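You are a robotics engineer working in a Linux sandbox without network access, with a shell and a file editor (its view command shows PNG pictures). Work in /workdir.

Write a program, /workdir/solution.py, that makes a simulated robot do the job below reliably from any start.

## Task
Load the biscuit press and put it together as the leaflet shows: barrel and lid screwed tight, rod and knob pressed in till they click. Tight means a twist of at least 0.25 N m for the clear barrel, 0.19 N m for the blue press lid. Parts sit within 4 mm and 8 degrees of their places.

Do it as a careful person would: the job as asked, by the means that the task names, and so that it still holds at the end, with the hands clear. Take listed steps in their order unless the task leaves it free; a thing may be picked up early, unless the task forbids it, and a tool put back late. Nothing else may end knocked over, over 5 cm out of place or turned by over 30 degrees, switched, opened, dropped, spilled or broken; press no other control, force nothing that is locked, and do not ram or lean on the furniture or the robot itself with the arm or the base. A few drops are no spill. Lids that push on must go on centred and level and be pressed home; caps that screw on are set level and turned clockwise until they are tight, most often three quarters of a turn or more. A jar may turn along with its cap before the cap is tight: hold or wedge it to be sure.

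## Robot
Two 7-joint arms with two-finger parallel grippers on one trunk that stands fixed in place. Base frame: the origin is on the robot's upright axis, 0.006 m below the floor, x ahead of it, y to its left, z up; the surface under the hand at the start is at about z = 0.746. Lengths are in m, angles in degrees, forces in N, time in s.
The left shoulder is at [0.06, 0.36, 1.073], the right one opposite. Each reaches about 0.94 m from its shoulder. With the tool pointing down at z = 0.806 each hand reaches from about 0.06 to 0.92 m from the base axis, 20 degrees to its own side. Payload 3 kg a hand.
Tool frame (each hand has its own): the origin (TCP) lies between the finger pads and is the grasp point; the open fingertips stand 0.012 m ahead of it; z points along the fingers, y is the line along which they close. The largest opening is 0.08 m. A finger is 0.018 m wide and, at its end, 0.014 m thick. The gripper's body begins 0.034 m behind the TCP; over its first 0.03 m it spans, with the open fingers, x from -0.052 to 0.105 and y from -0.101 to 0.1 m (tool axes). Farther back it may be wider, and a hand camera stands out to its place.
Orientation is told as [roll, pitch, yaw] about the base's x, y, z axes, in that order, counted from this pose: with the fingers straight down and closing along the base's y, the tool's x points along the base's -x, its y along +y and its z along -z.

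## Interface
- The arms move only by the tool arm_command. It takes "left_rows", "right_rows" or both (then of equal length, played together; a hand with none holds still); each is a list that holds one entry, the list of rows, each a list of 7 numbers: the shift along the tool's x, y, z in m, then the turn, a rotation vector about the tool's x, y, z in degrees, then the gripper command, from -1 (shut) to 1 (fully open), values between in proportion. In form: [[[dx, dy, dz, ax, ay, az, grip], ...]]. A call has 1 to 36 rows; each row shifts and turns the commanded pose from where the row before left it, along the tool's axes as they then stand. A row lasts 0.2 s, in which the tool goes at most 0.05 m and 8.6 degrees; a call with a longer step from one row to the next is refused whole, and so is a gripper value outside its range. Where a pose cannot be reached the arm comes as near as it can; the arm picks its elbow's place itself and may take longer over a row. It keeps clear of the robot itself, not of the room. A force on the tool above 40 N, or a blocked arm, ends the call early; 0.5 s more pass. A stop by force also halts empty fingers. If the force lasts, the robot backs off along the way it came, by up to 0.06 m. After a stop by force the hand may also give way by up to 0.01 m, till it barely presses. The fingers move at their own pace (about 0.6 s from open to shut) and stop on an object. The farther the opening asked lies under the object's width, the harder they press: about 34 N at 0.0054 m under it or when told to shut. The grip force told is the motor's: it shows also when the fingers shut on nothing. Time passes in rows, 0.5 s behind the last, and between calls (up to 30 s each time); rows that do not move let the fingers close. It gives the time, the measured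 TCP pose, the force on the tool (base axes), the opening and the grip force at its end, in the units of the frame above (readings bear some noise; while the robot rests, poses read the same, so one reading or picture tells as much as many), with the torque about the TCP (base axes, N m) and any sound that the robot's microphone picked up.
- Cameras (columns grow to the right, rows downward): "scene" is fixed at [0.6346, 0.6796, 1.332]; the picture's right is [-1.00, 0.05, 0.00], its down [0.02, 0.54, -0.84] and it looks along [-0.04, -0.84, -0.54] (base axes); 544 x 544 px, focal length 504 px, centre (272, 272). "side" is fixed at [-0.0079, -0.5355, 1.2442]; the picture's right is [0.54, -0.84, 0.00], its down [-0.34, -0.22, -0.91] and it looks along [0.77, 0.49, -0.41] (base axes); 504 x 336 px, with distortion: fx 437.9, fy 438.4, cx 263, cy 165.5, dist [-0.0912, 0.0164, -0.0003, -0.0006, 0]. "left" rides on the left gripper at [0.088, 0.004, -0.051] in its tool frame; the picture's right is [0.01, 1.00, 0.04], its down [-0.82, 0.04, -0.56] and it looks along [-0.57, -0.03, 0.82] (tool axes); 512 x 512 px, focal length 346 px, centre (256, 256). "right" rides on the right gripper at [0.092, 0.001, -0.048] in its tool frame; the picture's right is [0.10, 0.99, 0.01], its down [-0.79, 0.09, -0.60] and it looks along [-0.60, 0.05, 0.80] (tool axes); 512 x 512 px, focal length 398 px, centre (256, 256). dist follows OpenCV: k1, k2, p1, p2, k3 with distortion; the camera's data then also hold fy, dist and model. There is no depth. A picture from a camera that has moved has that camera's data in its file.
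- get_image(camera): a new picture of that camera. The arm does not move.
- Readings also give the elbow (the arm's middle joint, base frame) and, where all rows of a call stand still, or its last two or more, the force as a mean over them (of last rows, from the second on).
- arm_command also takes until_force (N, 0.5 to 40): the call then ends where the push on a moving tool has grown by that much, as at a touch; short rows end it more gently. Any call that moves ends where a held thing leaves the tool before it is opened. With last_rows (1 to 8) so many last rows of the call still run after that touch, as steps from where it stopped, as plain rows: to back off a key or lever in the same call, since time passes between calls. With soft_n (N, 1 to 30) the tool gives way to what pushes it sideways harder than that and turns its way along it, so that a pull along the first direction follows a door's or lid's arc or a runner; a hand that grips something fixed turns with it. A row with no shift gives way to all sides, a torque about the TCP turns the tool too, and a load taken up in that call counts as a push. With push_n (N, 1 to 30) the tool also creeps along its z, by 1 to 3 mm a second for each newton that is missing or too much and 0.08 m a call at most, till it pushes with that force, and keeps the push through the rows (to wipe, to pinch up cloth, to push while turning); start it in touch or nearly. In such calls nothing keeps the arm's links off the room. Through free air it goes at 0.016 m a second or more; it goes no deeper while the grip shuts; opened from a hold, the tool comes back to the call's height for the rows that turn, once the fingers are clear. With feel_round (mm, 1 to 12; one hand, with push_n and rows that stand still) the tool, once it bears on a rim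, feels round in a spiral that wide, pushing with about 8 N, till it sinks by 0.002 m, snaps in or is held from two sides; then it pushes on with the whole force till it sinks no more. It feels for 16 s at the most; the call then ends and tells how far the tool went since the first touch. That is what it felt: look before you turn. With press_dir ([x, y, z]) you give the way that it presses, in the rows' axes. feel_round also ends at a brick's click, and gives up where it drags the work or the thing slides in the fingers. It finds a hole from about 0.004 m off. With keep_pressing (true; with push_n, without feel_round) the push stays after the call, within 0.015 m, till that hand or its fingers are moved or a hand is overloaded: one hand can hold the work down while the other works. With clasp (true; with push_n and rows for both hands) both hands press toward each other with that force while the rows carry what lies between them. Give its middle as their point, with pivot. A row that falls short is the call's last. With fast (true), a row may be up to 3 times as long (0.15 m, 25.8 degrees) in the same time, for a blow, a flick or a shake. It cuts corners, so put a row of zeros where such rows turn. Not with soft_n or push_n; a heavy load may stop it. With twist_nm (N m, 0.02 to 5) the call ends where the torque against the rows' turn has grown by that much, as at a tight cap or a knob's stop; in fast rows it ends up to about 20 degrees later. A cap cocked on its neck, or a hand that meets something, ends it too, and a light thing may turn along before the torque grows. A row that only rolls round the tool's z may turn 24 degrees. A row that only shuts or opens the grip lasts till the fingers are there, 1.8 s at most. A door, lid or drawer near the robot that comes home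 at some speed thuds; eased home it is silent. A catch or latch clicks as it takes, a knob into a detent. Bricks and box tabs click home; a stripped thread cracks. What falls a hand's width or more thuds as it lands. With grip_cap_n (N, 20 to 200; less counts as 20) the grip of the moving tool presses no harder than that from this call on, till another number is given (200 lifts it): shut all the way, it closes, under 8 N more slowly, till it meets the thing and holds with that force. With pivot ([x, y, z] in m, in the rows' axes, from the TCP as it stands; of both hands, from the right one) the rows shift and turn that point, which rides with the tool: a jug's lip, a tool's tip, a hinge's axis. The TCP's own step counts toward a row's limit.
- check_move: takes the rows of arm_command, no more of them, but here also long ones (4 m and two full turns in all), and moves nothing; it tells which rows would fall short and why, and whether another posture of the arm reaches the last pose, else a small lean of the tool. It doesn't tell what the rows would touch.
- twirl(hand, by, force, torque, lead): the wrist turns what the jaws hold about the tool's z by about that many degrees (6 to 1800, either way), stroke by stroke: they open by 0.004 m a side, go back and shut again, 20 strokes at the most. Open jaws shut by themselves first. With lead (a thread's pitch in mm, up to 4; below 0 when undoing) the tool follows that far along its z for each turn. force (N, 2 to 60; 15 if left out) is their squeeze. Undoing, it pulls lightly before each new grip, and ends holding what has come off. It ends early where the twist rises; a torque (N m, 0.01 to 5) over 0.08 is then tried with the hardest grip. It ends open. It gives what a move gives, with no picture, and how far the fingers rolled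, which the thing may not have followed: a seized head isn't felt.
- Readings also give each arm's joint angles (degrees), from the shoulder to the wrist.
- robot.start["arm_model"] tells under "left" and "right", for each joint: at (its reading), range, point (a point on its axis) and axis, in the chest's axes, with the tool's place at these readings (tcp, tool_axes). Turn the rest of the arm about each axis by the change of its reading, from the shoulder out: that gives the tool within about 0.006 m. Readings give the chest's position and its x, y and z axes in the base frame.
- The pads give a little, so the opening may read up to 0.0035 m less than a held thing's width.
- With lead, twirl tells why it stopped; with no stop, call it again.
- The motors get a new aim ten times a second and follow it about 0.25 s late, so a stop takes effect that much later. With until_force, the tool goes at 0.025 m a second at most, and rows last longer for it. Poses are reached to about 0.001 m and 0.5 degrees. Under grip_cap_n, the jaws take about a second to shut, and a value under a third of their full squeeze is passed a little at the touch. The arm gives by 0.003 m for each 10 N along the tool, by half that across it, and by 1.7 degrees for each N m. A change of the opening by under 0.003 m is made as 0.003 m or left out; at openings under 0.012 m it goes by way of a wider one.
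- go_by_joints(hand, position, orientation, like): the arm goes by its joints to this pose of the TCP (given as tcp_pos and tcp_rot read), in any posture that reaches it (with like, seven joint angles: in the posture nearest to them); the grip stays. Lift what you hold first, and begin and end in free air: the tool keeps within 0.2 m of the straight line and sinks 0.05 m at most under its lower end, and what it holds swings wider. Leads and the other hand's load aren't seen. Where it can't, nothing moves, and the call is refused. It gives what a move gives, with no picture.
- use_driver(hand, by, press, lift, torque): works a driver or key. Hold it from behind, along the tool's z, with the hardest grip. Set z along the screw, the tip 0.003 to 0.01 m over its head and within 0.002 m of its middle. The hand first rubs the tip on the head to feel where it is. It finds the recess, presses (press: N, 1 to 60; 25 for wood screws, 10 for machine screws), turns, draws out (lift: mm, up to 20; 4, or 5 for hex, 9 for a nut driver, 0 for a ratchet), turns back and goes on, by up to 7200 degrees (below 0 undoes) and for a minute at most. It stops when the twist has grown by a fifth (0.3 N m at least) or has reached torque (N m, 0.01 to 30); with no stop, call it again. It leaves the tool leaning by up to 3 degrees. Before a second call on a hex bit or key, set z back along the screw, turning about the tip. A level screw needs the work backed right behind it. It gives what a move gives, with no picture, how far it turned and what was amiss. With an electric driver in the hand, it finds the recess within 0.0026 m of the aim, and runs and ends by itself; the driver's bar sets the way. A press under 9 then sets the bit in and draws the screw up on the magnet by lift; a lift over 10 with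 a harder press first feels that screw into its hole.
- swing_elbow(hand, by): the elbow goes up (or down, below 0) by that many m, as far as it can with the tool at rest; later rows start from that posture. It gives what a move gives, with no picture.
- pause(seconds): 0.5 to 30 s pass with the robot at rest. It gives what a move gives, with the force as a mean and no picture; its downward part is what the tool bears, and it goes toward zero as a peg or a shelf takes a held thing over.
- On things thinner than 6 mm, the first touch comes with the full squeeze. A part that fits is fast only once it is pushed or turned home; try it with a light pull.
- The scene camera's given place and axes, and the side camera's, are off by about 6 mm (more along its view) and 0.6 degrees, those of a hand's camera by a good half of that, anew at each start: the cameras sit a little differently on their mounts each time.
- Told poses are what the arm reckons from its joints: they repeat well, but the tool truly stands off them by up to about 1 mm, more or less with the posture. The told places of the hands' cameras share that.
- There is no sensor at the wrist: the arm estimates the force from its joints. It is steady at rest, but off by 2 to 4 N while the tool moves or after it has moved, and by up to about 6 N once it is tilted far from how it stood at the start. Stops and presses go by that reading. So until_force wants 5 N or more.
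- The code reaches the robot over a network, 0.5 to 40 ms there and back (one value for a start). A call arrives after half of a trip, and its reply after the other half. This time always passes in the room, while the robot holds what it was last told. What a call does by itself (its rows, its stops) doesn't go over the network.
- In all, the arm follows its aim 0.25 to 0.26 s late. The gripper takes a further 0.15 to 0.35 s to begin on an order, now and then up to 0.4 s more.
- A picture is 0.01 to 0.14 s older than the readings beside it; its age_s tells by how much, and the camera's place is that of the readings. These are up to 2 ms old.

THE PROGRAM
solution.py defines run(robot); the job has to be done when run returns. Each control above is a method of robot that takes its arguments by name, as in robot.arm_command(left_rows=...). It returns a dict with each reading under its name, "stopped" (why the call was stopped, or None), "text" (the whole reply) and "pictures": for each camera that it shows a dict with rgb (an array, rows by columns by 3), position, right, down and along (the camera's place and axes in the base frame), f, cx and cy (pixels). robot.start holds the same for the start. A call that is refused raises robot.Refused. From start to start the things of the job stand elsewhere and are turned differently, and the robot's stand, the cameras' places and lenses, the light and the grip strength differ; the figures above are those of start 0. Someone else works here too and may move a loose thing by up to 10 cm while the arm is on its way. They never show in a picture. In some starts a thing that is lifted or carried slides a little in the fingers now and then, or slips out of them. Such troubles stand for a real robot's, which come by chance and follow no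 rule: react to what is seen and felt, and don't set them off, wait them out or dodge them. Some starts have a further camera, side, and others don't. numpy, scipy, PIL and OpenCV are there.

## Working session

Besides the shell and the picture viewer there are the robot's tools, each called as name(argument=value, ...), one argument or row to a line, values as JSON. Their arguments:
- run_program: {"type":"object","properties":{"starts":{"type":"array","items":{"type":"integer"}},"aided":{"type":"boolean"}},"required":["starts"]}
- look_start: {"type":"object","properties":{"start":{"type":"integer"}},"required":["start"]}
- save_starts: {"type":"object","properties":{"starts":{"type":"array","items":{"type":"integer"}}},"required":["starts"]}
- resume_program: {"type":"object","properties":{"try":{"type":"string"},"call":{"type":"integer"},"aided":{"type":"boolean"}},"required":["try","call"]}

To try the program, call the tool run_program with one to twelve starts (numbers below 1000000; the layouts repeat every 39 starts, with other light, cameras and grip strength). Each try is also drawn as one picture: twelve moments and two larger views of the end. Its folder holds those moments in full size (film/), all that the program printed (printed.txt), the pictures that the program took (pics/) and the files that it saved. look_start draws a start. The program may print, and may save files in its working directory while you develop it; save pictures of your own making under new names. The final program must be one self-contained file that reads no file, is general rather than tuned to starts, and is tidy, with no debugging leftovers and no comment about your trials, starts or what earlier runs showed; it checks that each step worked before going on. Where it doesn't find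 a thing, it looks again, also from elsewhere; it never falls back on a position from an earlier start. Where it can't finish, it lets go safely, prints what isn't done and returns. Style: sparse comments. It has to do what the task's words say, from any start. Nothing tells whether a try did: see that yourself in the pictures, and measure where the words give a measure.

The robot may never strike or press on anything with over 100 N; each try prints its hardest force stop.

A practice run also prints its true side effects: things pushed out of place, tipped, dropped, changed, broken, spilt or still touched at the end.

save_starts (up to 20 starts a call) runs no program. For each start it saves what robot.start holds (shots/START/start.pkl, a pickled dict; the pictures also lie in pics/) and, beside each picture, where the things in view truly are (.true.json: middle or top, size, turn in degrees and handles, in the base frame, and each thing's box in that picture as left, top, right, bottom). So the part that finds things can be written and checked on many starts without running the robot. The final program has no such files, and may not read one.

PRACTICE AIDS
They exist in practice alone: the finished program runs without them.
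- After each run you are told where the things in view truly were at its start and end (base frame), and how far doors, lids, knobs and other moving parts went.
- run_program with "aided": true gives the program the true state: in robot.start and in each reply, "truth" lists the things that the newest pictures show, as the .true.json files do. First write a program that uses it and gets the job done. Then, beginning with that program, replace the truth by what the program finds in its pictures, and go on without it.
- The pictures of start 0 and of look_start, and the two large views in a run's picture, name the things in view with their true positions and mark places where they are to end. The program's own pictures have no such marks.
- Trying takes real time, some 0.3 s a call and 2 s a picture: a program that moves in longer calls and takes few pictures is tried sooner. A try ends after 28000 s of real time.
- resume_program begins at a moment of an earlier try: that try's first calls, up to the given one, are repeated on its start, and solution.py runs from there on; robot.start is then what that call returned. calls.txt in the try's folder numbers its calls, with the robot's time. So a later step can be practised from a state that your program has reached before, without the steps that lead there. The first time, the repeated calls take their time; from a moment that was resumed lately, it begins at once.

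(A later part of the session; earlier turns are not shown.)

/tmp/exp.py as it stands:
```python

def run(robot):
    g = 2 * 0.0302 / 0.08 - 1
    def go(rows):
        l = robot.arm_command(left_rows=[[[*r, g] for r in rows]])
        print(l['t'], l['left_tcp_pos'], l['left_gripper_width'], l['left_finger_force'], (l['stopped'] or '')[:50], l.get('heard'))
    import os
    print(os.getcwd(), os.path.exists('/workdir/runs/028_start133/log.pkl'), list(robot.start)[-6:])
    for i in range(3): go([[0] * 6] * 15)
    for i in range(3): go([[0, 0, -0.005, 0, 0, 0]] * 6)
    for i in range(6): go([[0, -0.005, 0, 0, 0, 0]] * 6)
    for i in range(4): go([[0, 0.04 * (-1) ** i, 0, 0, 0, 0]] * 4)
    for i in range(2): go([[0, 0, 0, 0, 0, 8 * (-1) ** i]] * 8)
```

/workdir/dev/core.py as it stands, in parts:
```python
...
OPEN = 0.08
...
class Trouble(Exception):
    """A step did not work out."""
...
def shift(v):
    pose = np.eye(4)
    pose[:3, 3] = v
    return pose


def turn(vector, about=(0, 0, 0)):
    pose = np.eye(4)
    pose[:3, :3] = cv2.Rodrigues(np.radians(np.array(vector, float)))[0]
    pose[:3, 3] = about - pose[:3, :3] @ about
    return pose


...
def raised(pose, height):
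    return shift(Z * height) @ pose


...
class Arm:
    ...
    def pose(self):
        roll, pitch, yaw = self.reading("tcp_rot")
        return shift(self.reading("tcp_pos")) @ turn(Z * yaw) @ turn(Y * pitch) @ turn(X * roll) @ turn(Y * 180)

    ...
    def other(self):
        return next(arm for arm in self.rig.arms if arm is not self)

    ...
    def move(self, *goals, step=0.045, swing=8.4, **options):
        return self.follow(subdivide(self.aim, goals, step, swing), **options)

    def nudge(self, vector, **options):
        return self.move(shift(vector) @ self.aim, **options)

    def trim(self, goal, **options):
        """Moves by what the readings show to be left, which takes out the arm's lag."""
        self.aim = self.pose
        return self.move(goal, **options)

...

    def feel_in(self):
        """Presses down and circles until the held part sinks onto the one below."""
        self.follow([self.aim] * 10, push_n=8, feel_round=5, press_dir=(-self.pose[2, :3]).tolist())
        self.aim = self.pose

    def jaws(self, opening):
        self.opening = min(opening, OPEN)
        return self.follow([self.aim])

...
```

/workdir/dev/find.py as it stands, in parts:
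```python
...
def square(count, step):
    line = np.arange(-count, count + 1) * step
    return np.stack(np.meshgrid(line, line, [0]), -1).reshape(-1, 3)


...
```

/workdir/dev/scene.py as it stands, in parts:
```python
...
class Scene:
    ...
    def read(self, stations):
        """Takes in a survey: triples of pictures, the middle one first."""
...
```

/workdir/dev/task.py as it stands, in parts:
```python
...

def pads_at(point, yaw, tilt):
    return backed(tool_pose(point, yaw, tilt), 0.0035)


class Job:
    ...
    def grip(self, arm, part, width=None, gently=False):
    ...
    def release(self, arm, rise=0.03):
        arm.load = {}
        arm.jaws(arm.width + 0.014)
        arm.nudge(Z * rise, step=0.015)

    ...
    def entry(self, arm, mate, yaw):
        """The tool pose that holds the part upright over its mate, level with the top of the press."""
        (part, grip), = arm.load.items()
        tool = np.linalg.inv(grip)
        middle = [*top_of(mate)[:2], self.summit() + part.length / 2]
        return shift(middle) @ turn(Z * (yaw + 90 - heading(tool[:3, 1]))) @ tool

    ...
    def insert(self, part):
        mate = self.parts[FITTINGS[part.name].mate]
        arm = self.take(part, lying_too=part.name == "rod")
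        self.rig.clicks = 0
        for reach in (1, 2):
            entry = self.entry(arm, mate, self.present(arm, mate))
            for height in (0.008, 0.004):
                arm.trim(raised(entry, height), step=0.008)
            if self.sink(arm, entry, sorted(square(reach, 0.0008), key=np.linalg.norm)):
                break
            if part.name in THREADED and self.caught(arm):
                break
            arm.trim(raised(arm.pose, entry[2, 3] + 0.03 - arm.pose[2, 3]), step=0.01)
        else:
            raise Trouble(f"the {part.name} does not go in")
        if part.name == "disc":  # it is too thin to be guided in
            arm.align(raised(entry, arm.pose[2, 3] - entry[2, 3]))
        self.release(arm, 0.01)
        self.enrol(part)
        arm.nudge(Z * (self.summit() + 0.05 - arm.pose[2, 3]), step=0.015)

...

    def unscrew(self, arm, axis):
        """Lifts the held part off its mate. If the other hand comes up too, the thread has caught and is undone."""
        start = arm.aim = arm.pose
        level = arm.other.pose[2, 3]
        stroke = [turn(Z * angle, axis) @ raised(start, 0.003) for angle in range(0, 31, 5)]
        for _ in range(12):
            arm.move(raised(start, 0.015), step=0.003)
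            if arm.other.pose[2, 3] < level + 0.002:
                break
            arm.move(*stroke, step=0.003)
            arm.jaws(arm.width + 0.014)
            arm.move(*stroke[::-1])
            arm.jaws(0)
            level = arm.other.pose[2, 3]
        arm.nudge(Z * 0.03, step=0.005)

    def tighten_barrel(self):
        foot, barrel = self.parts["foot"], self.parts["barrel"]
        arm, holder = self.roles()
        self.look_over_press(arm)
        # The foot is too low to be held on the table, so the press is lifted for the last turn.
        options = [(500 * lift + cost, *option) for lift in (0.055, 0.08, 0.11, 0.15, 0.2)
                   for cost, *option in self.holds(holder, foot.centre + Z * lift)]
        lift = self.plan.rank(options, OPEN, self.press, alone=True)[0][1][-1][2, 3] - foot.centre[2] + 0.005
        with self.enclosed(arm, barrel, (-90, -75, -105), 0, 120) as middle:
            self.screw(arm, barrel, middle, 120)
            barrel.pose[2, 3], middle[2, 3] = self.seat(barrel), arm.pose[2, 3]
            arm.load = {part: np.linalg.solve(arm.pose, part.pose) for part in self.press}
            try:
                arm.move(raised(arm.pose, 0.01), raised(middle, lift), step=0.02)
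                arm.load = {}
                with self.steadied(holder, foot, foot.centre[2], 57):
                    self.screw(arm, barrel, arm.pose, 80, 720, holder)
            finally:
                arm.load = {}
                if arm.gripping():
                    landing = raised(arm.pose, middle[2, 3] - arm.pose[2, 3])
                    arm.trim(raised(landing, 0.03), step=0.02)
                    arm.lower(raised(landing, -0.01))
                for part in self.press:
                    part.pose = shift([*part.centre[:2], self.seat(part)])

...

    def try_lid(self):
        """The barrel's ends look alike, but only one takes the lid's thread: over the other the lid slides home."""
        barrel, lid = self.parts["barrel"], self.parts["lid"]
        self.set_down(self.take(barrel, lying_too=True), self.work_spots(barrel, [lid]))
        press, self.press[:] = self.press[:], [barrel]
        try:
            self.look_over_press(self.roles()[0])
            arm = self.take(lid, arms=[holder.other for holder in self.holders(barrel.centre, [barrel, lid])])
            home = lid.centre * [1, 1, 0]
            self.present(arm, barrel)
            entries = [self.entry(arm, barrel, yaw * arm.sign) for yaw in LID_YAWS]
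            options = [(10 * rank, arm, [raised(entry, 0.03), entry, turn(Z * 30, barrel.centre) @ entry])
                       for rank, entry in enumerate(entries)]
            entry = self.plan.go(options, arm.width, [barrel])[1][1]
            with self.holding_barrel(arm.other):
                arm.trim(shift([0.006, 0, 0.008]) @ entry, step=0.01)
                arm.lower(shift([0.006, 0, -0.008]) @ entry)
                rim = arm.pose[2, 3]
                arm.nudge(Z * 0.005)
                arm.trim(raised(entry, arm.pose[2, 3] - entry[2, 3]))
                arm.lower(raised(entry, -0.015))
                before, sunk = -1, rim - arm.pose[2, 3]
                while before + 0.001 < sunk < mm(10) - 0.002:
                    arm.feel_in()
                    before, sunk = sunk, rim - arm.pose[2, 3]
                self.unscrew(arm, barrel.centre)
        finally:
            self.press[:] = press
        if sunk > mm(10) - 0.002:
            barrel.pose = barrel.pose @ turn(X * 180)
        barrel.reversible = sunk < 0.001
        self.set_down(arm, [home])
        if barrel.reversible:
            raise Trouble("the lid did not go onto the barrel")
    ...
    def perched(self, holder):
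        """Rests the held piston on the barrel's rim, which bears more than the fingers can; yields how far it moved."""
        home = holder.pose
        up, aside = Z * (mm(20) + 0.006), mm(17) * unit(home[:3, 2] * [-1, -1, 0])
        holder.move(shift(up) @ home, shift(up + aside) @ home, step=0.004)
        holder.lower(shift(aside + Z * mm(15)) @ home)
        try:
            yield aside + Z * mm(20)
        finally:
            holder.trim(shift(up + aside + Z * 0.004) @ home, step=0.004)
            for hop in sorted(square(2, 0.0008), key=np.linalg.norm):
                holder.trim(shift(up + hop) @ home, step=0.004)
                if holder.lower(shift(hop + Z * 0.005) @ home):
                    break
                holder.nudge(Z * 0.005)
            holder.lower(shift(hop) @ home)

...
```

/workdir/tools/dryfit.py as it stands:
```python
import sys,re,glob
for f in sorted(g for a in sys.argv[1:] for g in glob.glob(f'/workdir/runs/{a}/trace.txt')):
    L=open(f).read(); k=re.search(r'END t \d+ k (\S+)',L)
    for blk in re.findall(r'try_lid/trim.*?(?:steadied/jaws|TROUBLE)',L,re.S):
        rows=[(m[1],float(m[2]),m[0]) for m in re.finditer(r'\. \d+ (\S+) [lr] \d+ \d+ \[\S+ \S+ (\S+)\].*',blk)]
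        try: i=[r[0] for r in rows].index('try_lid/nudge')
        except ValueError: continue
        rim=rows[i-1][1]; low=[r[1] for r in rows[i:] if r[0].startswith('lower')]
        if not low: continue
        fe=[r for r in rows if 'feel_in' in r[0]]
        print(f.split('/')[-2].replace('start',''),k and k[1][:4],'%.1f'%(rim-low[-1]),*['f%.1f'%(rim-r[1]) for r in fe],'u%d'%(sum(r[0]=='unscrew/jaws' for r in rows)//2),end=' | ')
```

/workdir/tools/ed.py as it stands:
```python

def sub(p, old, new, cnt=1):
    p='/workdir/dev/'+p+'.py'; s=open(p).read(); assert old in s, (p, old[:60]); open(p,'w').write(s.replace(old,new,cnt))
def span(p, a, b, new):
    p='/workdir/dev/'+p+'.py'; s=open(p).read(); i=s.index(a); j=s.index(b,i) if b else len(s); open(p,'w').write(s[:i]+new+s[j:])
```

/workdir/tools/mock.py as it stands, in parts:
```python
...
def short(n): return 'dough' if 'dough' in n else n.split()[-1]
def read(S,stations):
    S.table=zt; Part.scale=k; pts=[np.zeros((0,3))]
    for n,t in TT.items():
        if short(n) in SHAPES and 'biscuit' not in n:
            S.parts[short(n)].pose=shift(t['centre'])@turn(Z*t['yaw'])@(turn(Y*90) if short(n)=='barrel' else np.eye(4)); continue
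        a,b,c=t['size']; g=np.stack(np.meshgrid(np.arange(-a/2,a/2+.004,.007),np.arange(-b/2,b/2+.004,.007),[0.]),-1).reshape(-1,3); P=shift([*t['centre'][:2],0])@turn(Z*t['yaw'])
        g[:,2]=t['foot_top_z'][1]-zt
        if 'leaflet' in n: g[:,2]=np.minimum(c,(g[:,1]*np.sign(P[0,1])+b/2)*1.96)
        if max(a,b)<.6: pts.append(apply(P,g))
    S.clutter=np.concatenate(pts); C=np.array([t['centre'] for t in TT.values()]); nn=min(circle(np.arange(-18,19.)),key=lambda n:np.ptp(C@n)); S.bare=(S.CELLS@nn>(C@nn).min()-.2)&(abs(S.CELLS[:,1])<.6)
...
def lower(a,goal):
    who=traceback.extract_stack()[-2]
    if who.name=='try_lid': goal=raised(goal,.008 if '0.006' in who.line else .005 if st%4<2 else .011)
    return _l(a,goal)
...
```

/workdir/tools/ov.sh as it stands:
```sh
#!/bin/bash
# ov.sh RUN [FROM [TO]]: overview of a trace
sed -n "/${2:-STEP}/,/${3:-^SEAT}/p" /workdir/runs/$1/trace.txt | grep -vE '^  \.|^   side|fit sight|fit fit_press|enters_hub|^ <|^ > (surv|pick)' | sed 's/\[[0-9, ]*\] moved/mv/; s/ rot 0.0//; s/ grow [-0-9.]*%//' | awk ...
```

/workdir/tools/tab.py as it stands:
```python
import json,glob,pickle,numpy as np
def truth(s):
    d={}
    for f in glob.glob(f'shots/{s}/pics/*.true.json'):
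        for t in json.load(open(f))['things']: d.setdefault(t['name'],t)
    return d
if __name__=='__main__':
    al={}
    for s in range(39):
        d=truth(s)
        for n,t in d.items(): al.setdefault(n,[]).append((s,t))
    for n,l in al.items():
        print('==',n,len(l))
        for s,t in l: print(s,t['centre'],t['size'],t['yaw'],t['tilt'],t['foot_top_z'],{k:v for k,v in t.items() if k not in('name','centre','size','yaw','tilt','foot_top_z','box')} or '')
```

```bash
cd /workdir && cat dev/dbg.py; cat tools/dough.py; grep -l "lid slipped" runs/*/printed.txt | wc -l
```

```text
import pickle, traceback, time, os, json
T = {}; TRIALS = []; LOG = []; FITS = []; STATES = {}; N = [0]; OUT = open('trace.txt', 'w')
def say(*a): print(*a, file=OUT, flush=True)
def _f(v, k=1000, d=1): return '[' + ' '.join(f'{x * k:.{d}f}' for x in np.ravel(v)) + ']'
class Spy:
    def __init__(s, robot):
        s.r = robot; s.start = s.take(robot.start); s.Refused = robot.Refused; s.resumed = s.start.get('t', 9) > 1
        if s.resumed: s.start = pickle.load(open('/workdir/runs/%s/log.pkl' % open('/workdir/resume.txt').read().split()[0], 'rb'))[3]
    def take(s, r):
        for t in r.get('truth', []):
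            n = t['name'].split()[-1] if t['name'] != 'chilled dough log' else 'dough'; t['call'] = N[0]; T[n] = t
        return r
    def get_image(s, **a): N[0] += 1; return s.take(s.r.get_image(**a))
    def go_by_joints(s, **a): 
        h = a['hand']; was = _f(JOB.rig.reply[h + '_joint angles'], 1, 0)
        try: l = s.take(s.r.go_by_joints(**a))
        except s.Refused as e: say('  . JOINTS refused', was, e); raise
        N[0] += 1; say('  .', N[0], 'JOINTS', h[0], round(l['t']), was, _f(l[h + '_joint angles'], 1, 0), l['stopped'] or ''); return l
    def arm_command(s, **a):
        N[0] += 1; l = s.take(s.r.arm_command(**a)); h = 'left' if 'left_rows' in a else 'right'; o = 'right' if h == 'left' else 'left'
        ex = {k[:60]: str(v)[:(30 if 'changed by as much' in str(v) else 75 if k == 'stopped' else 160)] for k, v in l.items() if not k.startswith(('stops so far', 'hardest press', 'stopped in', 'left_', 'right_', 'chest', 'truth', 'pictures', 'text', 'left joints', 'right joints', 'arm_model')) and k != 't' and v is not None}
        who = [f.name for f in traceback.extract_stack() if f.name not in ('play', 'follow', 'move', 'command', 'arm_command', 'w', '<lambda>', '__enter__', '__exit__')][-2:]
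        if who[-1] == 'view': return l
        say('  .', N[0], '/'.join(who), h[0], len(a[h + '_rows'][0]), round(l['t']), _f(l[h + '_tcp_pos']), _f(l[h + '_tcp_rot'], 1, 0), 'F', _f(l[h + '_force'], 1, 0), 'Tz', l[h + '_torque'][2], l[o + '_torque'][2], *(['oz %.1f' % (1e3 * l[o + '_tcp_pos'][2])] if l[o + '_finger_force'] > 5 else []), 'w %.1f' % (1e3 * l[h + '_gripper_width']), l[h + '_finger_force'], ('!! %s' % ex) if ex else '', _f(l[h + '_joint angles'], 1, 0) if 'reach,' in str(ex) or 'travel' in who else '')
        return l
_view = Arm.view
def view(a):
    v = _view(a); v.n = N[0]; v.side = a.side
    if len(LOG) > 160: os.makedirs('more', exist_ok=True); cv2.imwrite(f'more/{N[0]}.png', v.image[..., ::-1].astype(np.uint8))
    LOG.append(dict(n=N[0], cam=(v.told.copy(), v.focal, v.centre), side=a.side, other=(a.other.pose, a.other.width), tool=v.tool, width=v.width, error=a.mount_error.copy(), k=Part.scale, table=JOB.scene.table, load={p.name: g for p, g in a.load.items()},
                    poses={p.name: p.pose.copy() for p in JOB.scene.placed()}, press=[p.name for p in JOB.press], T={n: t for n, t in T.items() if n in SHAPES}))
    return v
Arm.view = view
_fit = fit
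def fit(group, views, freedom, *a, **k):
    r = _fit(group, views, freedom, *a, **k); who = [f.name for f in traceback.extract_stack() if f.name[0] != '<' and f.name != 'fit_either_way'][-2]; p = group[-1]; c = (r.motion @ p.pose)[:3, 3]; A = k.get('axes', np.eye(3))
    if not views or who in ('spot', 'sharpen') or who == 'fitted' and traceback.extract_stack()[-3].name == '<lambda>': return r
    who = who.replace('fitted', 'calibrate')
    if who == 'locate' and p.bar and r.score < 0.35: return r
    FITS.append(dict(who=who, group={q.name: q.pose.copy() for q in group}, views=[v.n for v in views], freedom=freedom, cover={q.name: q.pose.copy() for q in k.get('cover', ())}, result=tuple(r)))
    t = T.get(p.name)
    if who == 'fit_press' and len(views) == 1 and 'axes' in k: say('   side', views[0].n, _f((c - p.centre) @ A), '%.2f' % r.score); return r
    say('  fit', who, p.name, [v.n for v in views][-3:], 'moved', _f((c - p.centre) @ A), 'rot %.1f' % sum(between(np.eye(4), r.motion)[1] @ A), ('err %s%s tilt %s' % (_f((c - t['centre']) @ A), '' if t['call'] >= views[0].n else '(old)', t.get('tilt'))) if t else '', 'grow %.1f%%' % (100 * r.growth) if r.growth else '', *(['mount', _f(r.mount[:3] + views[-1].error[:3]), _f(r.mount[3:], 1, 2)] if who == 'calibrate' else []), 'score %.2f %.2f' % (r.score, r.worst))
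    return r
def snapshot(name):
    S = JOB.scene
    STATES[N[0]] = dict(name=name, k=Part.scale, table=S.table, clutter=S.clutter, bare=S.bare, press=[p.name for p in S.press], clicks=JOB.rig.clicks,
        rev=S.parts['barrel'].reversible, parts={n: (None if p.pose is None else p.pose.copy(), p.stand) for n, p in S.parts.items()}, reply={k: v for k, v in JOB.rig.reply.items() if k not in ('pictures', 'truth')},
        arms=[dict(aim=a.aim.copy(), opening=a.opening, mount_error=a.mount_error.copy(), mount_slack=a.mount_slack, eye=a.eye, pitch=a.pitch, load={p.name: g for p, g in a.load.items()}) for a in JOB.arms])
def restore(job, st):
    S = job.scene; Part.scale, S.table, S.clutter, S.bare = st['k'], st['table'], st['clutter'], st['bare']; S.press[:] = [S.parts[n] for n in st['press']]
    for n, (pose, stand) in st['parts'].items(): S.parts[n].pose, S.parts[n].stand = pose, stand
    S.parts['barrel'].reversible = st.get('rev', True)
    for a, d in zip(job.arms, st['arms']): a.__dict__.update(d); a.load = {S.parts[n]: g for n, g in d['load'].items()}
def wrap(cls, name):
    f = getattr(cls, name)
    def w(s, *a, **k):
        say(' >', name, N[0], *[getattr(x, 'name', None) or getattr(x, 'side', None) or (x if isinstance(x, str) else '') for x in a])
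        try: return f(s, *a, **k)
        except Trouble as e: say(' <', name, N[0], 'TROUBLE', e); raise
    setattr(cls, name, w)
for _n in 'survey pick set_down screw try_lid sink click tighten_lid tighten_barrel'.split(): wrap(Job, _n)
_cand = Scene.candidates
def candidates(s, *a): s.found = _cand(s, *a); return s.found
Scene.candidates = candidates
_spot = Scene.spot
def spot(s, part, views, lost=()):
    r = _spot(s, part, views, lost); t = T.get(part.name); f = sorted(s.found, key=lambda x: -x[0]); b = f[0]
    rival = next((x[0] for x in f if x[2] is not None and np.linalg.norm(x[2][:3, 3] - b[2][:3, 3]) > 0.03), 0) if b[2] is not None else 0
    say('   spot', part.name, r and _f(part.centre, d=0), r and 'z%.1f' % part.pose[2, 2], part.stand, 'score %.2f rival %.2f' % (b[0], rival), *(['err', _f(part.centre - t['centre'], d=0) if r else t['centre'], 'tilt', t.get('tilt')] if t else []))
    return r
Scene.spot = spot
_update = Scene.update
def update(s, views):
    say('   presence', *['%s %.2f' % (p.name, s.presence(p, p.pose, views)) + ('/%.0f' % (1e3 * np.linalg.norm(p.centre - T[p.name]['centre'])) if p.name in T else '') for p in s.placed() if p not in s.press[1:]])
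    _update(s, views)
    if s.press and 'foot' in T: say('   press err', _f(s.press[0].centre - T['foot']['centre']), 'score %.2f' % agreement([(p, p.pose) for p in s.press if p.name in ('foot', 'lid')], views, np.zeros((1, 3)))[0])
Scene.update = update
_sight = Job.sight
def sight(s, arm, mate, views):
    (p, g), = arm.load.items(); _sight(s, arm, mate, views); h = arm.load[p]; A = turn(Z * (heading(arm.pose[:3, 1]) - 90))[:3, :3]
    d = between(np.eye(4), h @ np.linalg.inv(g))[1]; msg = ['  SIGHT', p.name, 'shift', _f(((arm.pose @ h)[:3, 3] - (arm.pose @ g)[:3, 3]) @ A), 'turn', _f(d, 1, 1)]
    if p.name in T and mate.name in T and min(T[p.name]['call'], T[mate.name]['call']) >= views[0].n:
        true = np.array(T[p.name]['centre']) - T[mate.name]['centre']
        msg += ['relerr', _f(((arm.pose @ h)[:3, 3] - mate.centre - true) @ A), 'blind', _f(((arm.pose @ g)[:3, 3] - mate.centre - true) @ A), 'tilt', T[p.name].get('tilt')]
    say(*msg)
Job.sight = sight
_init = Job.__init__; _steps = Job.steps
def init(s, r):
    global JOB; JOB = s; _init(s, r)
def steps(s):
    def one(name, step):
        def w():
            snapshot(name); say('STEP', N[0], name)
            try: step()
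            except Exception as e:
                snapshot(name); say('FAILED', N[0], name, repr(e)[:200], [f.name for f in traceback.extract_tb(e.__traceback__) if f.name not in ('w', '<lambda>', '__enter__')]); raise
        return name, w
    out = [one(*x) for x in _steps(s)]
    if s.rig.robot.resumed:
        d, n = open('/workdir/resume.txt').read().split()[:2]; N[0] = int(n); sts = pickle.load(open(f'/workdir/runs/{d}/log.pkl', 'rb'))[2]; st = sts[max(k for k in sts if k <= N[0])]; restore(s, st); s.rig.reply = st['reply']
        if 'exec' in open('/workdir/resume.txt').read():
            s.rig.reply = s.rig.robot.r.start
            for a in s.arms: a.aim = a.pose
            exec(open("/workdir/exp.py").read(), globals(), dict(s=s)); return []
        out = out[[x[0] for x in out].index(st['name']) - ('back' in open('/workdir/resume.txt').read()):]
        if 'only' in open('/workdir/resume.txt').read(): out = out[:int(open('/workdir/resume.txt').read().split('only')[1].split()[0])]
        if 'enrol' in open('/workdir/resume.txt').read():
            p = s.parts[open('/workdir/resume.txt').read().split('enrol')[1].split()[0]]; p.pose = np.eye(4); s.enrol(p)
        if 'recover' in open('/workdir/resume.txt').read(): s.free_hands(); s.survey()
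    return out
Job.__init__ = init; Job.steps = steps
_run = run
def run(robot):
    try:
        _run(Spy(robot))
        if T: JOB.rig.robot.get_image(camera='scene')
    except Exception: say('CRASH', traceback.format_exc()); print('CRASH')
    say('END t %.0f k %.4f table %.4f cpu %.0f' % (JOB.rig.reply['t'], Part.scale, JOB.scene.table or 0, time.process_time()))
    if 'foot' in T: say('SEAT', *[f"{n} {_f(np.array(T[n]['centre']) - [*T['foot']['centre'][:2], JOB.seat(p)], d=0)}{T[n].get('tilt') or ''}" for n, p in JOB.parts.items() if n in T and p in JOB.press])
    pickle.dump((LOG, FITS, STATES, {k: v for k, v in JOB.rig.robot.start.items() if k != 'truth'}), open('log.pkl', 'wb'))
import sys,re,glob,pickle
for f in sorted(g for a in sys.argv[1:] for g in glob.glob(f'/workdir/runs/{a}/trace.txt')):
    L=open(f).read(); k=re.search(r'END t \d+ k (\S+)',L)
    try: log=pickle.load(open(f.replace('trace.txt','log.pkl'),'rb'))[0]; sz=[e['T']['dough']['size'] for e in log if 'dough' in e['T']]; sz[0]
    except Exception: continue
    full=re.search(r'pick/nudge.* w \S+ (\S+)',L)
    for blk in re.findall(r'> pick \d+ dough.*?(?:pick/nudge[^\n]*|TROUBLE)',L,re.S):
        rows=[(m[1],float(m[2]),float(m[3])) for m in re.finditer(r'\. \d+ (grip/\S+|pick/grip|pick/nudge) .* w (\S+) (\S+)',blk)]
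        if not rows: continue
        out=[]
        for i in range(0,len(rows)-7,8): out.append('%.1f/%.1f>%.1f/%.1f'%(rows[i+1][1],rows[i+1][2],rows[i+5][1],sorted(r[2] for r in rows[i+4:i+7])[1]))
        print(f.split('/')[-2].replace('start',''),'D%.1f'%(sz[0][2]*1000/80*39),'w%.1f'%(38.5*float(k[1])),'G'+full[1][:2],*out,'end',[round(x*1000) for x in sz[-1][:2]])
18
```

```bash
cd /workdir && sed -i 's/^def read(S,stations):/stereo=lambda *a: None\ndef read(S,*a):/' tools/mock.py && sed -n 41,70p tools/mock.py | cut -c1-260; python3 tools/dryfit.py '07[05]_*' '063_*' | cut -c1-130 | tail -45; grep -h "FAILED.*lid slipped" runs/*/trace.txt | cut -c1-220 | sed 's/Slipped.*fingers.)//' | tail -20
```

```text
    if who.name=='try_lid': goal=raised(goal,.008 if '0.006' in who.line else .005 if st%4<2 else .011)
    return _l(a,goal)
Arm.lower=lower
Job.touch_table=lambda s,spot:None
Job.fit_disc=lambda s:(s.add('disc'),s.disc_rise())
_v=Planner.watch
def vantage(s,arm,point,bearing):
    _v(s,arm,point,bearing); t=arm.pose; e=apply(t,arm.eye)-point; sw=round((heading(e)-bearing+180)%360-180); r=round(100*np.hypot(*e[:2])); sl=round(np.degrees(np.arctan2(e[2],np.hypot(*e[:2])))); out.append('<'+(f's{sw}' if sw else '')+(f'r{r}' if r>24 else
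Planner.watch=vantage
_g=Job.grip
def grip(s,arm,part,width=None,gently=False): M.w[arm.side]=mm(width or FITTINGS[part.name].width); return _g(s,arm,part,width)
Job.grip=grip
def screw(s,arm,part,middle,span,turned=0,holder=None):
    r=s.plan.room(arm,[turn(Z*a,part.centre)@middle for a in np.linspace(-span/2,span/2,9)],OPEN,s.press)[0]; out.append(f'screw{r.min()*1000:.0f}'); arm.move(turn(Z*-span/2,part.centre)@middle); grip(s,arm,part); return .006*(turned==0)
Job.screw=screw
_p=Job.pick
def pick(s,part,*a):
    arm=_p(s,part,*a); t=np.degrees(np.arcsin(-arm.pose[2,0]*-1)); r=s.plan.room(arm,raised(arm.pose,-.03),arm.width+.008,[part])[0][0]
    out.append(f"{part.name[:3]}{arm.side[0].upper()}{'' if abs(t)<1 else round(t)}"+(f'({r*1000:.0f})' if r<.004 else '')); return arm
Job.pick=pick
_t=Planner.travel
def travel(s,arm,goal,opening=None):
    try: _t(s,arm,goal,opening)
    except Cramped:
        e=lambda p:np.round([*p[:3,3]*1000,*Rotation.from_matrix((p@turn(Y*180))[:3,:3]).as_euler('xyz',degrees=True)]).astype(int)
        print('   ',st,arm.side,e(arm.pose),e(goal),''.join('!' if r<-.5 else 'x' if r<=0 else '.' for r in s.room(arm,[arm.pose,*s.route(arm,goal,max(arm.pose[2,3],goal[2,3])+.15,True,.15)],max(arm.width,arm.opening),stretch=.008)[0])); raise
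Planner.travel=travel
for st in map(int,sys.argv[1:]):
    TT=truth(st); zt=TT['press foot']['foot_top_z'][0] if 'press foot' in TT else TT['blue press lid']['foot_top_z'][0]; k=TT['clear barrel']['size'][2]/.1
    M=Mock(pickle.load(open(f'shots/{st}/start.pkl','rb'))); job=Job(M); out=[]; t0=time.time()
063_180 1.05 10.9 u0 | 063_181 0.92 -0.1 f3.7 u0 | 063_182 0.93 9.4 u0 | 063_183 0.95 0.0 f4.0 u1 | 063_184 0.90 2.8 f2.6 u1 | 063
FAILED 412 set in the barrel Trouble('the lid slipped out of the fingers') ['add_barrel', 'try_lid', 'set_down', 'go', 'travel', 'follow']
FAILED 1648 set on the lid Trouble('the lid slipped out of the fingers') ['add', 'present', 'go', 'travel', 'travel', 'follow']
FAILED 438 get the barrel the right way up Trouble('the lid slipped out of the fingers') ['right_barrel', 'try_lid', 'set_down', 'go', 'travel', 'follow']
FAILED 726 screw on the lid Trouble('the lid slipped out of the fingers') ['fit_lid', 'add', 'insert', 'present', 'go', 'travel', 'travel', 'follow']
FAILED 289 screw in the barrel  ['fit_barrel', 'try_lid', 'set_down', 'go', 'travel', 'follow', 'check_load']
FAILED 927 screw on the lid  ['fit_lid', 'add', 'insert', 'take', 'pick', 'nudge', 'move', 'follow', 'check_load']
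FAILED 1056 screw on the lid  ['fit_lid', 'add', 'insert', 'present', 'go', 'travel', 'travel', 'follow', 'check_load']
FAILED 512 screw in the barrel  ['fit_barrel', 'try_lid', 'take', 'pick', 'nudge', 'move', 'follow', 'check_load']
FAILED 1262 screw on the lid  ['fit_lid', 'add', 'insert', 'present', 'go', 'travel', 'travel', 'follow', 'check_load']
FAILED 1391 screw on the lid  ['fit_lid', 'add', 'insert', 'present', 'go', 'travel', 'travel', 'follow', 'check_load']
FAILED 967 screw on the lid  ['fit_lid', 'add', 'insert', 'present', 'go', 'travel', 'travel', 'follow', 'check_load']
FAILED 255 screw in the barrel  ['fit_barrel', 'try_lid', 'take', 'set_down', 'go', 'travel', 'follow', 'check_load']
FAILED 703 screw in the barrel  ['fit_barrel', 'try_lid', 'present', 'go', 'travel', 'follow', 'check_load']
FAILED 281 screw in the barrel  ['fit_barrel', 'try_lid', 'present', 'go', 'travel', 'follow', 'check_load']
FAILED 298 screw in the barrel  ['fit_barrel', 'try_lid', 'take', 'pick', 'nudge', 'move', 'follow', 'check_load']
FAILED 505 screw in the barrel  ['fit_barrel', 'try_lid', 'take', 'rearrange', 'set_down', 'go', 'travel', 'follow', 'check_load']
FAILED 660 screw in the barrel  ['fit_barrel', 'try_lid', 'take', 'rearrange', 'pick', 'nudge', 'move', 'follow', 'check_load']
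FAILED 817 screw in the barrel  ['fit_barrel', 'try_lid', 'take', 'rearrange', 'set_down', 'go', 'travel', 'follow', 'check_load']
FAILED 975 screw in the barrel  ['fit_barrel', 'try_lid', 'take', 'rearrange', 'set_down', 'go', 'travel', 'follow', 'check_load']
FAILED 1163 screw in the barrel  ['fit_barrel', 'try_lid', 'take', 'pick', 'nudge', 'move', 'follow', 'check_load']
```

```bash
cd /workdir && cat tools/dryfit.py; python3 tools/dryfit.py '07[057]_*' '06[23]_*' '059_*'; grep -n "FAILED 703\|FAILED 281 screw in" runs/*/trace.txt | cut -c1-60
```

```text
import sys,re,glob
for f in sorted(g for a in sys.argv[1:] for g in glob.glob(f'/workdir/runs/{a}/trace.txt')):
    L=open(f).read(); k=re.search(r'END t \d+ k (\S+)',L)
    for blk in re.findall(r'try_lid/trim.*?(?:steadied/jaws|TROUBLE)',L,re.S):
        rows=[(m[1],float(m[2]),m[0]) for m in re.finditer(r'\. \d+ (\S+) [lr] \d+ \d+ \[\S+ \S+ (\S+)\].*',blk)]
        try: i=[r[0] for r in rows].index('try_lid/nudge')
        except ValueError: continue
        rim=rows[i-1][1]; low=[r[1] for r in rows[i:] if r[0].startswith('lower')]
        if not low: continue
        fe=[r for r in rows if 'feel_in' in r[0]]
        print(f.split('/')[-2].replace('start',''),k and k[1][:4],'%.1f'%(rim-low[-1]),*['f%.1f'%(rim-r[1]) for r in fe],'u%d'%(sum(r[0]=='unscrew/jaws' for r in rows)//2),end=' | ')
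059_164 1.06 4.1 f5.0 u0 | 059_165 1.05 3.2 f2.8 u0 | 059_166 0.99 4.7 f4.4 u0 | 059_166 0.99 10.1 u0 | 059_167 0.96 -0.1 f3.9 u0 | 059_168 0.93 0.9 f5.6 u0 | 059_169 1.01 0.1 f5.2 u0 | 059_170 0.99 0.1 f10.2 u0 | 059_171 1.05 10.9 u0 | 062_172 1.00 -0.3 f10.2 u0 | 062_173 1.05 4.7 f4.5 u0 | 062_174 1.05 4.5 f4.7 u0 | 062_175 1.03 10.8 u0 | 062_176 1.03 4.9 f4.5 u0 | 062_178 0.97 0.2 f4.2 u0 | 062_179 0.93 0.2 f3.7 u0 | 063_180 1.05 10.9 u0 | 063_181 0.92 -0.1 f3.7 u0 | 063_182 0.93 9.4 u0 | 063_183 0.95 0.0 f4.0 u1 | 063_184 0.90 2.8 f2.6 u1 | 063_185 1.04 10.8 u0 | 063_186 0.93 3.4 f3.2 u0 | 063_187 1.01 10.6 u0 | 063_188 1.07 1.4 f3.7 u0 | 063_188 1.07 11.2 u0 | 063_188 1.07 0.3 f11.2 u0 | 063_189 1.06 11.1 u0 | 070_184 0.92 2.7 f2.5 u0 | 070_190 0.92 3.0 f3.0 u0 | 070_191 0.98 10.2 u0 | 070_192 0.95 4.5 f4.5 u0 | 070_193 1.00 -0.1 f5.8 u0 | 070_194 0.92 4.7 f4.9 u1 | 070_195 1.02 10.1 u0 | 070_196 1.05 10.8 u0 | 070_197 0.95 0.3 f10.1 u0 | 070_198 1.01 0.5 f3.4 u0 | 075_199 1.03 0.2 f10.7 u0 | 075_200 0.93 0.8 f10.2 u0 | 075_201 0.99 4.0 f3.7 u0 | 075_202 1.03 2.9 f3.2 u0 | 075_203 1.06 5.2 f5.0 u0 | 075_204 1.05 2.9 f2.8 u0 | 075_205 0.98 4.5 f4.1 u0 | 075_206 0.96 4.0 f4.0 u0 | 075_207 0.93 0.6 f4.6 f4.6 u0 | 075_208 1.02 5.3 f5.3 u0 | 077_5010 1.05 5.0 f4.8 u0 | 077_5013 0.95 10.0 u0 | 077_5016 1.05 -0.1 f10.5 u0 | runs/063_start188/trace.txt:475:FAILED 703 screw in the barr
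runs/070_start198/trace.txt:199:FAILED 281 screw in the barr
```

```bash
cd /workdir && diff -rq dev dev_bak14; cat > /tmp/off.py <<'EOF'
import sys,re,glob,numpy as np
for f in sorted(glob.glob('/workdir/runs/0[5-7]*/trace.txt')):
    L=open(f).read()
    for blk in re.findall(r'try_lid/trim.*?(?:steadied/jaws|TROUBLE)',L,re.S):
        rows=[(m[1],np.array([float(m[i]) for i in (3,4,5)]),m[2]) for m in re.finditer(r'\. \d+ (\S+) ([lr]) \d+ \d+ \[(\S+) (\S+) (\S+)\].*',blk)]
        try: i=[r[0] for r in rows].index('try_lid/nudge')
        except ValueError: continue
        rim=rows[i-1][1][2]; low=[r[1] for r in rows[i:] if r[0].startswith('lower')]
        fe=[r[1] for r in rows if 'feel_in' in r[0]]
        if low and fe and rim-low[-1][2]<2: print(f.split('/')[-2][9:],rows[0][2],np.round(fe[-1]-low[-1],1),end=' | ')
EOF
python3 /tmp/off.py; echo; W=200 bash tools/ov.sh 063_start188 695 790 | cut -c1-170 | head -20
```

```text
Files dev/find.py and dev_bak14/find.py differ
Files dev/scene.py and dev_bak14/scene.py differ
Files dev/task.py and dev_bak14/task.py differ
Files dev/view.py and dev_bak14/view.py differ
154 r [  1.4  -0.6 -10.2] | 158 l [-2.7 -0.4 -9.6] | 160 r [ -2.2  -0.4 -10.6] | 163 r [ 2.5 -4.7 -1.9] | 167 l [-2.4  0.4 -4. ] | 168 r [-3.   0.3 -4.7] | 169 r [-0.8  2.5 -5.1] | 170 r [ -1.5  -0.7 -10.1] | 165 r [-1.5 -0.3 -3.2] | 172 r [ -2.4  -0.6 -10.5] | 178 l [-2.   4.5 -4. ] | 179 l [-1.9 -1.2 -3.5] | 181 l [ 1.8  0.5 -3.8] | 183 r [ 3.4 -3.1 -4. ] | 188 r [ 1.8 -1.1 -2.3] | 188 r [  1.4  -1.1 -10.9] | 193 r [ 0.  -2.3 -5.9] | 197 l [ 0.4  2.2 -9.8] | 198 l [-4.   1.  -2.9] | 199 r [  0.4   1.1 -10.5] | 200 r [ 1.2  0.  -9.4] | 207 r [-2.8 -3.4 -4. ] | 5016 l [  2.5   2.8 -10.6] | 
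  fit locate lid mv [0.3 -0.1 0.1] err [-0.1 -0.2 0.1] tilt 0 score 0.32 0.30
  fit locate lid mv [0.8 -0.3 0.2] err [0.4 -0.4 0.2] tilt 0 score 0.82 0.78
FAILED 703 screw in the barrel Slipped('the lid slipped out of the fingers') ['fit_barrel', 'try_lid', 'present', 'go', 'travel', 'follow', 'check_load']
   presence foot 0.77/1 barrel 0.55/1 dough 0.70/1 piston 0.70/4 rod 0.38/4 lid 0.00/47 collar 0.71/4 handle 0.50/5 knob 0.70/2
   spot lid [595 -73 747] z1.0 0 score 0.71 rival 0.11 err [-1 1 -0] tilt 0
   press err [0.4 2.3 0.7] score 0.73
STEP 819 screw in the barrel
 > try_lid 819
  fit locate barrel mv [-0.1 0.2 -0.1] err [0.4 0.1 -0.2] tilt 180 score 0.58 0.56
 > set_down 829 right 
  fit locate lid mv [-0.3 -0.4 -0.5] err [0.6 -0.0 -0.5] tilt 0 score 0.32 0.31
  fit locate lid mv [-0.1 -0.4 -0.1] err [0.8 0.0 -0.1] tilt 0 score 0.83 0.80
  SIGHT lid shift [-0.7 -0.0 0.0] turn [-0.1 0.3 -0.1] relerr [1.1 0.5 0.6] blind [1.7 0.5 0.6] tilt 0
 > set_down 891 right 
  fit locate barrel mv [0.6 -0.6 0.4] err [-0.3 0.3 0.3] tilt 180 score 0.65 0.59
 > set_down 909 left
  fit locate barrel mv [-6.5 -0.8 0.1] rot 0.1 err [0.1 -0.6 -0.2] tilt 90 score 0.49 0.51
 > set_down 924 left
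  fit locate barrel mv [-0.9 0.4 -0.1] err [-0.3 0.0 -0.2] tilt 0 score 0.61 0.62
  SIGHT barrel shift [-0.2 0.2 0.2] turn [0.1 0.1 -0.0] relerr [0.1 -0.5 -0.7] blind [0.3 -0.6 -0.9] tilt 0
```

```bash
cd /workdir && for r in 070_start194 063_start183 075_start203 079_*; do echo $r; grep -h -B1 "unscrew\|<module>" runs/$r/trace.txt | cut -c1-135 | head -12; done; cat exp.py
```

```text
070_start194
  . 421 try_lid/feel_in l 10 556 [571.8 43.3 846.3] [0 43 69] F [-7 -0 8] Tz 0.13 0.12 oz 802.5 w 52.9 26.1 !! {'the left tool went sin
  . 422 try_lid/unscrew l 5 558 [572.6 43.6 853.3] [0 43 69] F [-2 -2 -18] Tz 0.08 0.15 oz 809.1 w 52.9 26.4  
  . 423 try_lid/unscrew l 10 560 [571.4 43.1 849.4] [0 44 98] F [-8 -2 -2] Tz 0.29 0.4 oz 802.7 w 53.1 26.1  
  . 424 unscrew/jaws l 1 562 [572.7 42.6 852.0] [-0 44 98] F [-2 -1 -1] Tz 0.28 0.37 oz 802.6 w 67.1 0.0  
  . 425 try_lid/unscrew l 7 564 [575.2 47.2 848.3] [-0 43 68] F [1 3 1] Tz 0.47 0.03 oz 802.1 w 67.3 1.1  
  . 426 unscrew/jaws l 1 566 [576.6 46.6 854.9] [-2 43 67] F [2 5 15] Tz 0.42 0.3 oz 801.7 w 33.5 25.6  
  . 427 try_lid/unscrew l 4 568 [575.1 46.2 857.5] [-1 43 68] F [6 2 -5] Tz 0.22 0.23 oz 802.2 w 32.9 26.3  
  . 428 unscrew/nudge l 6 569 [573.0 45.2 888.9] [0 43 68] F [-1 -0 -2] Tz 0.29 0.1 oz 801.8 w 32.8 26.3  
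063_start183
  . 288 try_lid/feel_in r 10 410 [580.5 -35.0 855.7] [-2 43 -68] F [-10 8 7] Tz -0.12 -0.36 oz 811.4 w 55.0 22.9 !! {'the right tool we
  . 289 try_lid/unscrew r 5 411 [580.2 -36.9 861.3] [-2 43 -69] F [-5 6 -15] Tz -0.15 -0.03 oz 817.0 w 55.0 22.9  
  . 290 try_lid/unscrew r 10 414 [583.7 -36.6 856.5] [-2 42 -39] F [-8 -2 4] Tz -0.39 0.06 oz 812.1 w 54.1 20.1  
  . 291 unscrew/jaws r 1 415 [583.4 -37.0 856.5] [-1 42 -39] F [-0 0 -0] Tz -0.2 -0.21 oz 811.6 w 67.8 0.2  
  . 292 try_lid/unscrew r 7 417 [584.0 -39.5 855.6] [-1 43 -69] F [0 1 -2] Tz -0.1 -0.22 oz 811.5 w 67.8 0.1  
  . 293 unscrew/jaws r 1 419 [582.8 -39.0 855.6] [-2 43 -69] F [-5 -0 0] Tz -0.09 -0.06 oz 811.3 w 53.4 23.5  
  . 294 try_lid/unscrew r 4 420 [583.9 -39.5 867.7] [-1 43 -69] F [0 1 -2] Tz -0.11 -0.1 oz 811.3 w 53.4 22.7  
  . 295 unscrew/nudge r 6 422 [583.6 -38.9 897.3] [-1 43 -69] F [0 -0 -1] Tz -0.14 -0.11 oz 811.3 w 53.4 23.5  
075_start203
  . 463 try_lid/feel_in l 10 600 [484.0 -29.5 864.6] [0 43 69] F [-8 -5 7] Tz -0.05 -0.21 oz 816.4 w 61.0 36.4 !! {'the left tool went 
  . 464 try_lid/unscrew l 5 601 [488.0 -26.5 877.1] [0 43 69] F [0 0 0] Tz 0.02 -0.27 oz 816.5 w 61.0 36.3  
  . 465 unscrew/nudge l 6 603 [487.9 -26.8 906.8] [0 43 69] F [-2 1 -1] Tz 0.06 -0.28 oz 816.5 w 61.0 36.8  
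079_*
      TRUTH ('lid', [0.41, 0.026, 0.855], 0, 74.0) ('barrel', [0.411, 0.025, 0.794], 0, -45.0)
  . 449 <module>/go r 7 453 [419.0 21.2 862.4] [-1 42 -40] F [-6 -7 3] Tz -1.13 1.49 oz 815.8 w 58.4 28.8  
--
      TRUTH ('lid', [0.411, 0.02, 0.855], 0, 93.0) ('barrel', [0.411, 0.02, 0.794], 0, -31.0)
  . 453 <module>/go r 7 457 [418.9 22.8 862.3] [0 42 -68] F [2 -3 -2] Tz -0.29 0.35 oz 816.4 w 80.0 0.1  
--
      TRUTH ('lid', [0.415, 0.023, 0.855], 1, 93.0) ('barrel', [0.415, 0.022, 0.793], 1, -31.0)
  . 457 <module>/go r 3 460 [415.7 22.4 866.7] [-0 42 -68] F [-6 -6 -4] Tz -0.31 0.37 oz 817.2 w 59.4 32.5  
def go(s):
    L,R=s.arms
    for a in s.arms: a.opening=0; a.load={}
    def tr():
        s.rig.robot.get_image(camera='left')
        say('      TRUTH',*[(n,T[n]['centre'],T[n].get('tilt'),T[n].get('yaw')) for n in ('lid','barrel') if n in T])
    arm=max(s.arms,key=lambda a:a.pose[2,3]); tr()
    axis=np.array(T['barrel']['centre'])
    start=arm.aim=arm.pose
    arm.jaws(0.08); tr(); arm.jaws(0); tr()
    start=arm.aim=arm.pose; axis=np.array(T['barrel']['centre'])
    stroke=[turn(Z*a,axis)@raised(start,0.001) for a in range(0,31,5)]
    for i in range(3):
        arm.move(*stroke,step=0.003); tr()
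        arm.jaws(0.08); tr(); arm.move(*stroke[::-1]); tr(); arm.jaws(0); tr()
        lv=arm.other.pose[2,3]
        arm.move(raised(start,0.008),step=0.003); tr()
        if arm.other.pose[2,3]<lv+0.0015: break
    Job.free_hands=lambda s:0
go(s)
```

```bash
cd /workdir && cat > /tmp/e.py <<'EOF'
exec(open('/workdir/tools/ed.py').read())
span('core','    def feel_in(self):','    def jaws(self, opening):','')
span('task','    def unscrew(self, arm, axis):','    def tighten_barrel(self):','''    def unscrew(self, arm, axis):
        """Lifts the held part off its mate. If the other hand comes up too, the thread has caught and is undone."""
        part, = arm.load
        for _ in range(16):
            start = arm.aim = arm.pose
            limit = arm.other.pose[2, 3] + 0.0017
            if all(arm.move(raised(start, up), step=0.003) and arm.other.pose[2, 3] < limit for up in (0.008, 0.014)):
                arm.nudge(Z * 0.03, step=0.005)
                return
            stroke = [turn(Z * angle, axis) @ raised(start, 0.002) for angle in range(0, 31, 5)]
            arm.move(*stroke, step=0.003)
            arm.jaws(OPEN)
            arm.move(*stroke[::-1], start)
            self.grip(arm, part)
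        self.release(arm)
        raise Trouble(f"the {part.name} does not come off")

''')
sub('task','''    def try_lid(self):''','''    def try_on(self, arm, entry):
        """How far below its mate's rim the held part sinks."""
        def lands(offset):
            arm.trim(shift(offset) @ raised(entry, arm.pose[2, 3] - entry[2, 3]))
            arm.lower(shift(offset) @ raised(entry, -0.015))
            return arm.pose[2, 3]

        arm.trim(raised(entry, 0.008), step=0.01)
        rim = level = lands(X * 0.006)
        for hop in spiral(3, 0.001):
            arm.nudge(Z * 0.005)
            rim, level = max(rim, level), lands(hop)
            if level < rim - 0.002:
                return rim - min(lands(hop + 0.0008 * side) for side in (X, Y, -X, -Y, 0 * X))
        return 0

    def try_lid(self):''')
span('task','''                arm.trim(shift([0.006, 0, 0.008]) @ entry, step=0.01)''','''                self.unscrew(arm, barrel.centre)''','''                sunk = self.try_on(arm, entry)
''')
sub('task','sorted(square(reach, 0.0008), key=np.linalg.norm)','spiral(reach, 0.0008)')
sub('task','sorted(square(2, 0.0008), key=np.linalg.norm)','spiral(2, 0.0008)')
sub('task','''def pads_at(point, yaw, tilt):''','''def spiral(count, step):
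    return sorted(square(count, step), key=np.linalg.norm)


def pads_at(point, yaw, tilt):''')
EOF
python3 /tmp/e.py; python3 tools/dough.py '07[057]_*' '063_*' | cut -c1-150; grep -n "dough" runs/076_start5013/printed.txt | cut -c1-200; cat tools/callseq.py | head -20
```

```text
063_180 D41.4 w40.8 G40 37.0/1.7>37.0/2.3 end [41, 41]
063_181 D36.1 w35.7 G41 31.9/2.4>31.9/2.3 end [36, 36]
063_182 D36.6 w36.0 G28 33.6/1.9>33.6/1.5 end [36, 36]
063_183 D37.5 w36.8 G22 33.9/6.4>34.2/1.2 end [37, 37]
063_183 D37.5 w36.8 G22 30.4/15.8>34.9/3.2 end [37, 37]
063_183 D37.5 w36.8 G22 33.9/0.7>34.2/1.2 end [37, 37]
063_184 D36.1 w35.0 G36 32.4/1.7>32.4/1.5 end [36, 36]
063_185 D41.0 w40.4 G31 36.3/3.2>36.3/2.7 end [41, 41]
063_186 D36.1 w35.8 G37 30.7/4.2>32.6/1.8 end [36, 36]
063_187 D39.5 w39.0 G24 34.9/2.6>34.8/2.0 end [39, 39]
063_188 D41.9 w41.5 G38 38.4/2.4>38.4/1.6 end [42, 42]
063_189 D41.9 w41.1 G36 38.5/2.5>38.4/1.4 end [42, 42]
063_189 D41.9 w41.1 G36 38.4/1.1>38.5/1.7 end [42, 42]
063_189 D41.9 w41.1 G36 38.4/1.7>38.4/1.2 end [42, 42]
070_184 D36.1 w35.5 G36 30.8/3.6>30.4/3.8 end [36, 36]
070_190 D36.6 w35.7 G33 31.0/4.7>30.9/3.9 end [36, 36]
070_191 D38.5 w38.1 G28 33.8/3.3>33.4/3.1 end [39, 39]
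070_191 D38.5 w38.1 G28 34.2/3.3>32.7/1.0 46.0/0.1>30.4/2.4 end [39, 39]
070_191 D38.5 w38.1 G28 31.5/2.7>31.2/1.7 30.8/3.0>30.8/2.4 45.6/0.1>29.6/3.0 end [39, 39]
070_192 D37.5 w36.9 G44 29.9/7.4>29.9/7.8 end [38, 38]
070_193 D39.0 w38.8 G28 32.7/4.7>32.7/4.8 end [39, 39]
070_194 D36.1 w35.5 G26 31.4/3.3>31.2/3.4 end [36, 36]
070_195 D40.0 w39.4 G30 34.7/3.2>34.7/2.6 end [40, 40]
070_196 D41.4 w40.6 G27 36.3/3.5>36.1/2.8 end [41, 41]
070_197 D37.0 w36.8 G30 32.2/3.2>32.2/3.6 end [37, 37]
070_198 D40.0 w39.2 G40 33.6/0.1>33.6/1.5 47.0/0.1>31.4/1.0 31.4/2.4>28.2/3.3 end [40, 40]
075_199 D40.5 w39.7 G27 34.2/4.3>34.2/1.1 47.8/0.0>30.4/4.3 end [40, 40]
075_200 D36.6 w36.0 G28 29.4/4.7>29.9/5.7 end [37, 37]
075_201 D39.0 w38.2 G32 33.8/3.5>33.8/2.9 end [39, 39]
075_202 D40.5 w39.8 G41 35.2/2.3>35.3/2.3 end [40, 40]
075_203 D41.9 w41.0 G37 36.5/2.9>36.5/2.8 end [42, 42]
075_204 D41.0 w40.6 G34 34.3/4.8>34.3/5.0 end [41, 41]
075_205 D38.5 w38.0 G34 31.4/7.3>31.2/6.9 end [39, 39]
075_206 D37.5 w37.0 G40 25.8/15.4>32.3/0.4 45.3/0.1>27.0/3.4 end [38, 38]
075_207 D36.6 w36.1 G34 29.8/6.0>29.6/6.4 end [37, 37]
075_208 D40.0 w39.3 G34 34.8/2.8>34.8/2.4 end [40, 40]
077_5010 D41.0 w40.5 G32 35.6/2.9>35.6/2.6 end [41, 41]
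077_5013 D37.5 w36.8 G35 30.4/7.1>30.4/6.6 end [37, 37]
077_5016 D41.4 w40.8 G29 36.1/3.5>35.9/2.7 end [41, 41]
077_5017 D36.1 w35.7 G30 30.8/0.0>31.5/0.5 43.7/0.1>25.5/7.1 end [36, 36]
077_5017 D36.1 w35.7 G30 29.0/1.7>29.0/1.4 26.9/4.0>26.9/3.7 end [36, 36]
077_5017 D36.1 w35.7 G30 30.4/0.8>30.4/0.6 25.9/8.1>25.5/6.8 end [36, 36]
4:Trouble while trying to load the dough: the fingers missed the dough
5:Trouble while trying to load the dough: the dough is not where it was seen
6:Trouble while trying to load the dough: the dough is not where it was seen
7:Trouble while trying to load the dough: the fingers missed the dough
8:Trouble while trying to load the dough: the dough is not where it was seen
9:Trouble while trying to load the dough: the dough is not where it was seen
10:Trouble while trying to load the dough: the dough is not where it was seen
11:Trouble while trying to load the dough: the dough is not where it was seen
12:Not done: load the dough, put in the piston, click in the rod, screw on the lid, slip on the collar, slip on the handle, click on the knob
import sys
L=[l.split() for l in open(f'/workdir/runs/{sys.argv[1]}/calls.txt')]; a,b=int(sys.argv[2]),int(sys.argv[3]); out=[]
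for p,l in zip(L[a-2:],L[a-1:b]):
    out.append((f'[{l[0]}]' if int(l[0])%10==0 else '')+({'get_image':'IMG','go_by_joints':'J'}.get(l[3]) or '%.1f'%(float(l[1])-float(p[1]))))
print(*out)
```

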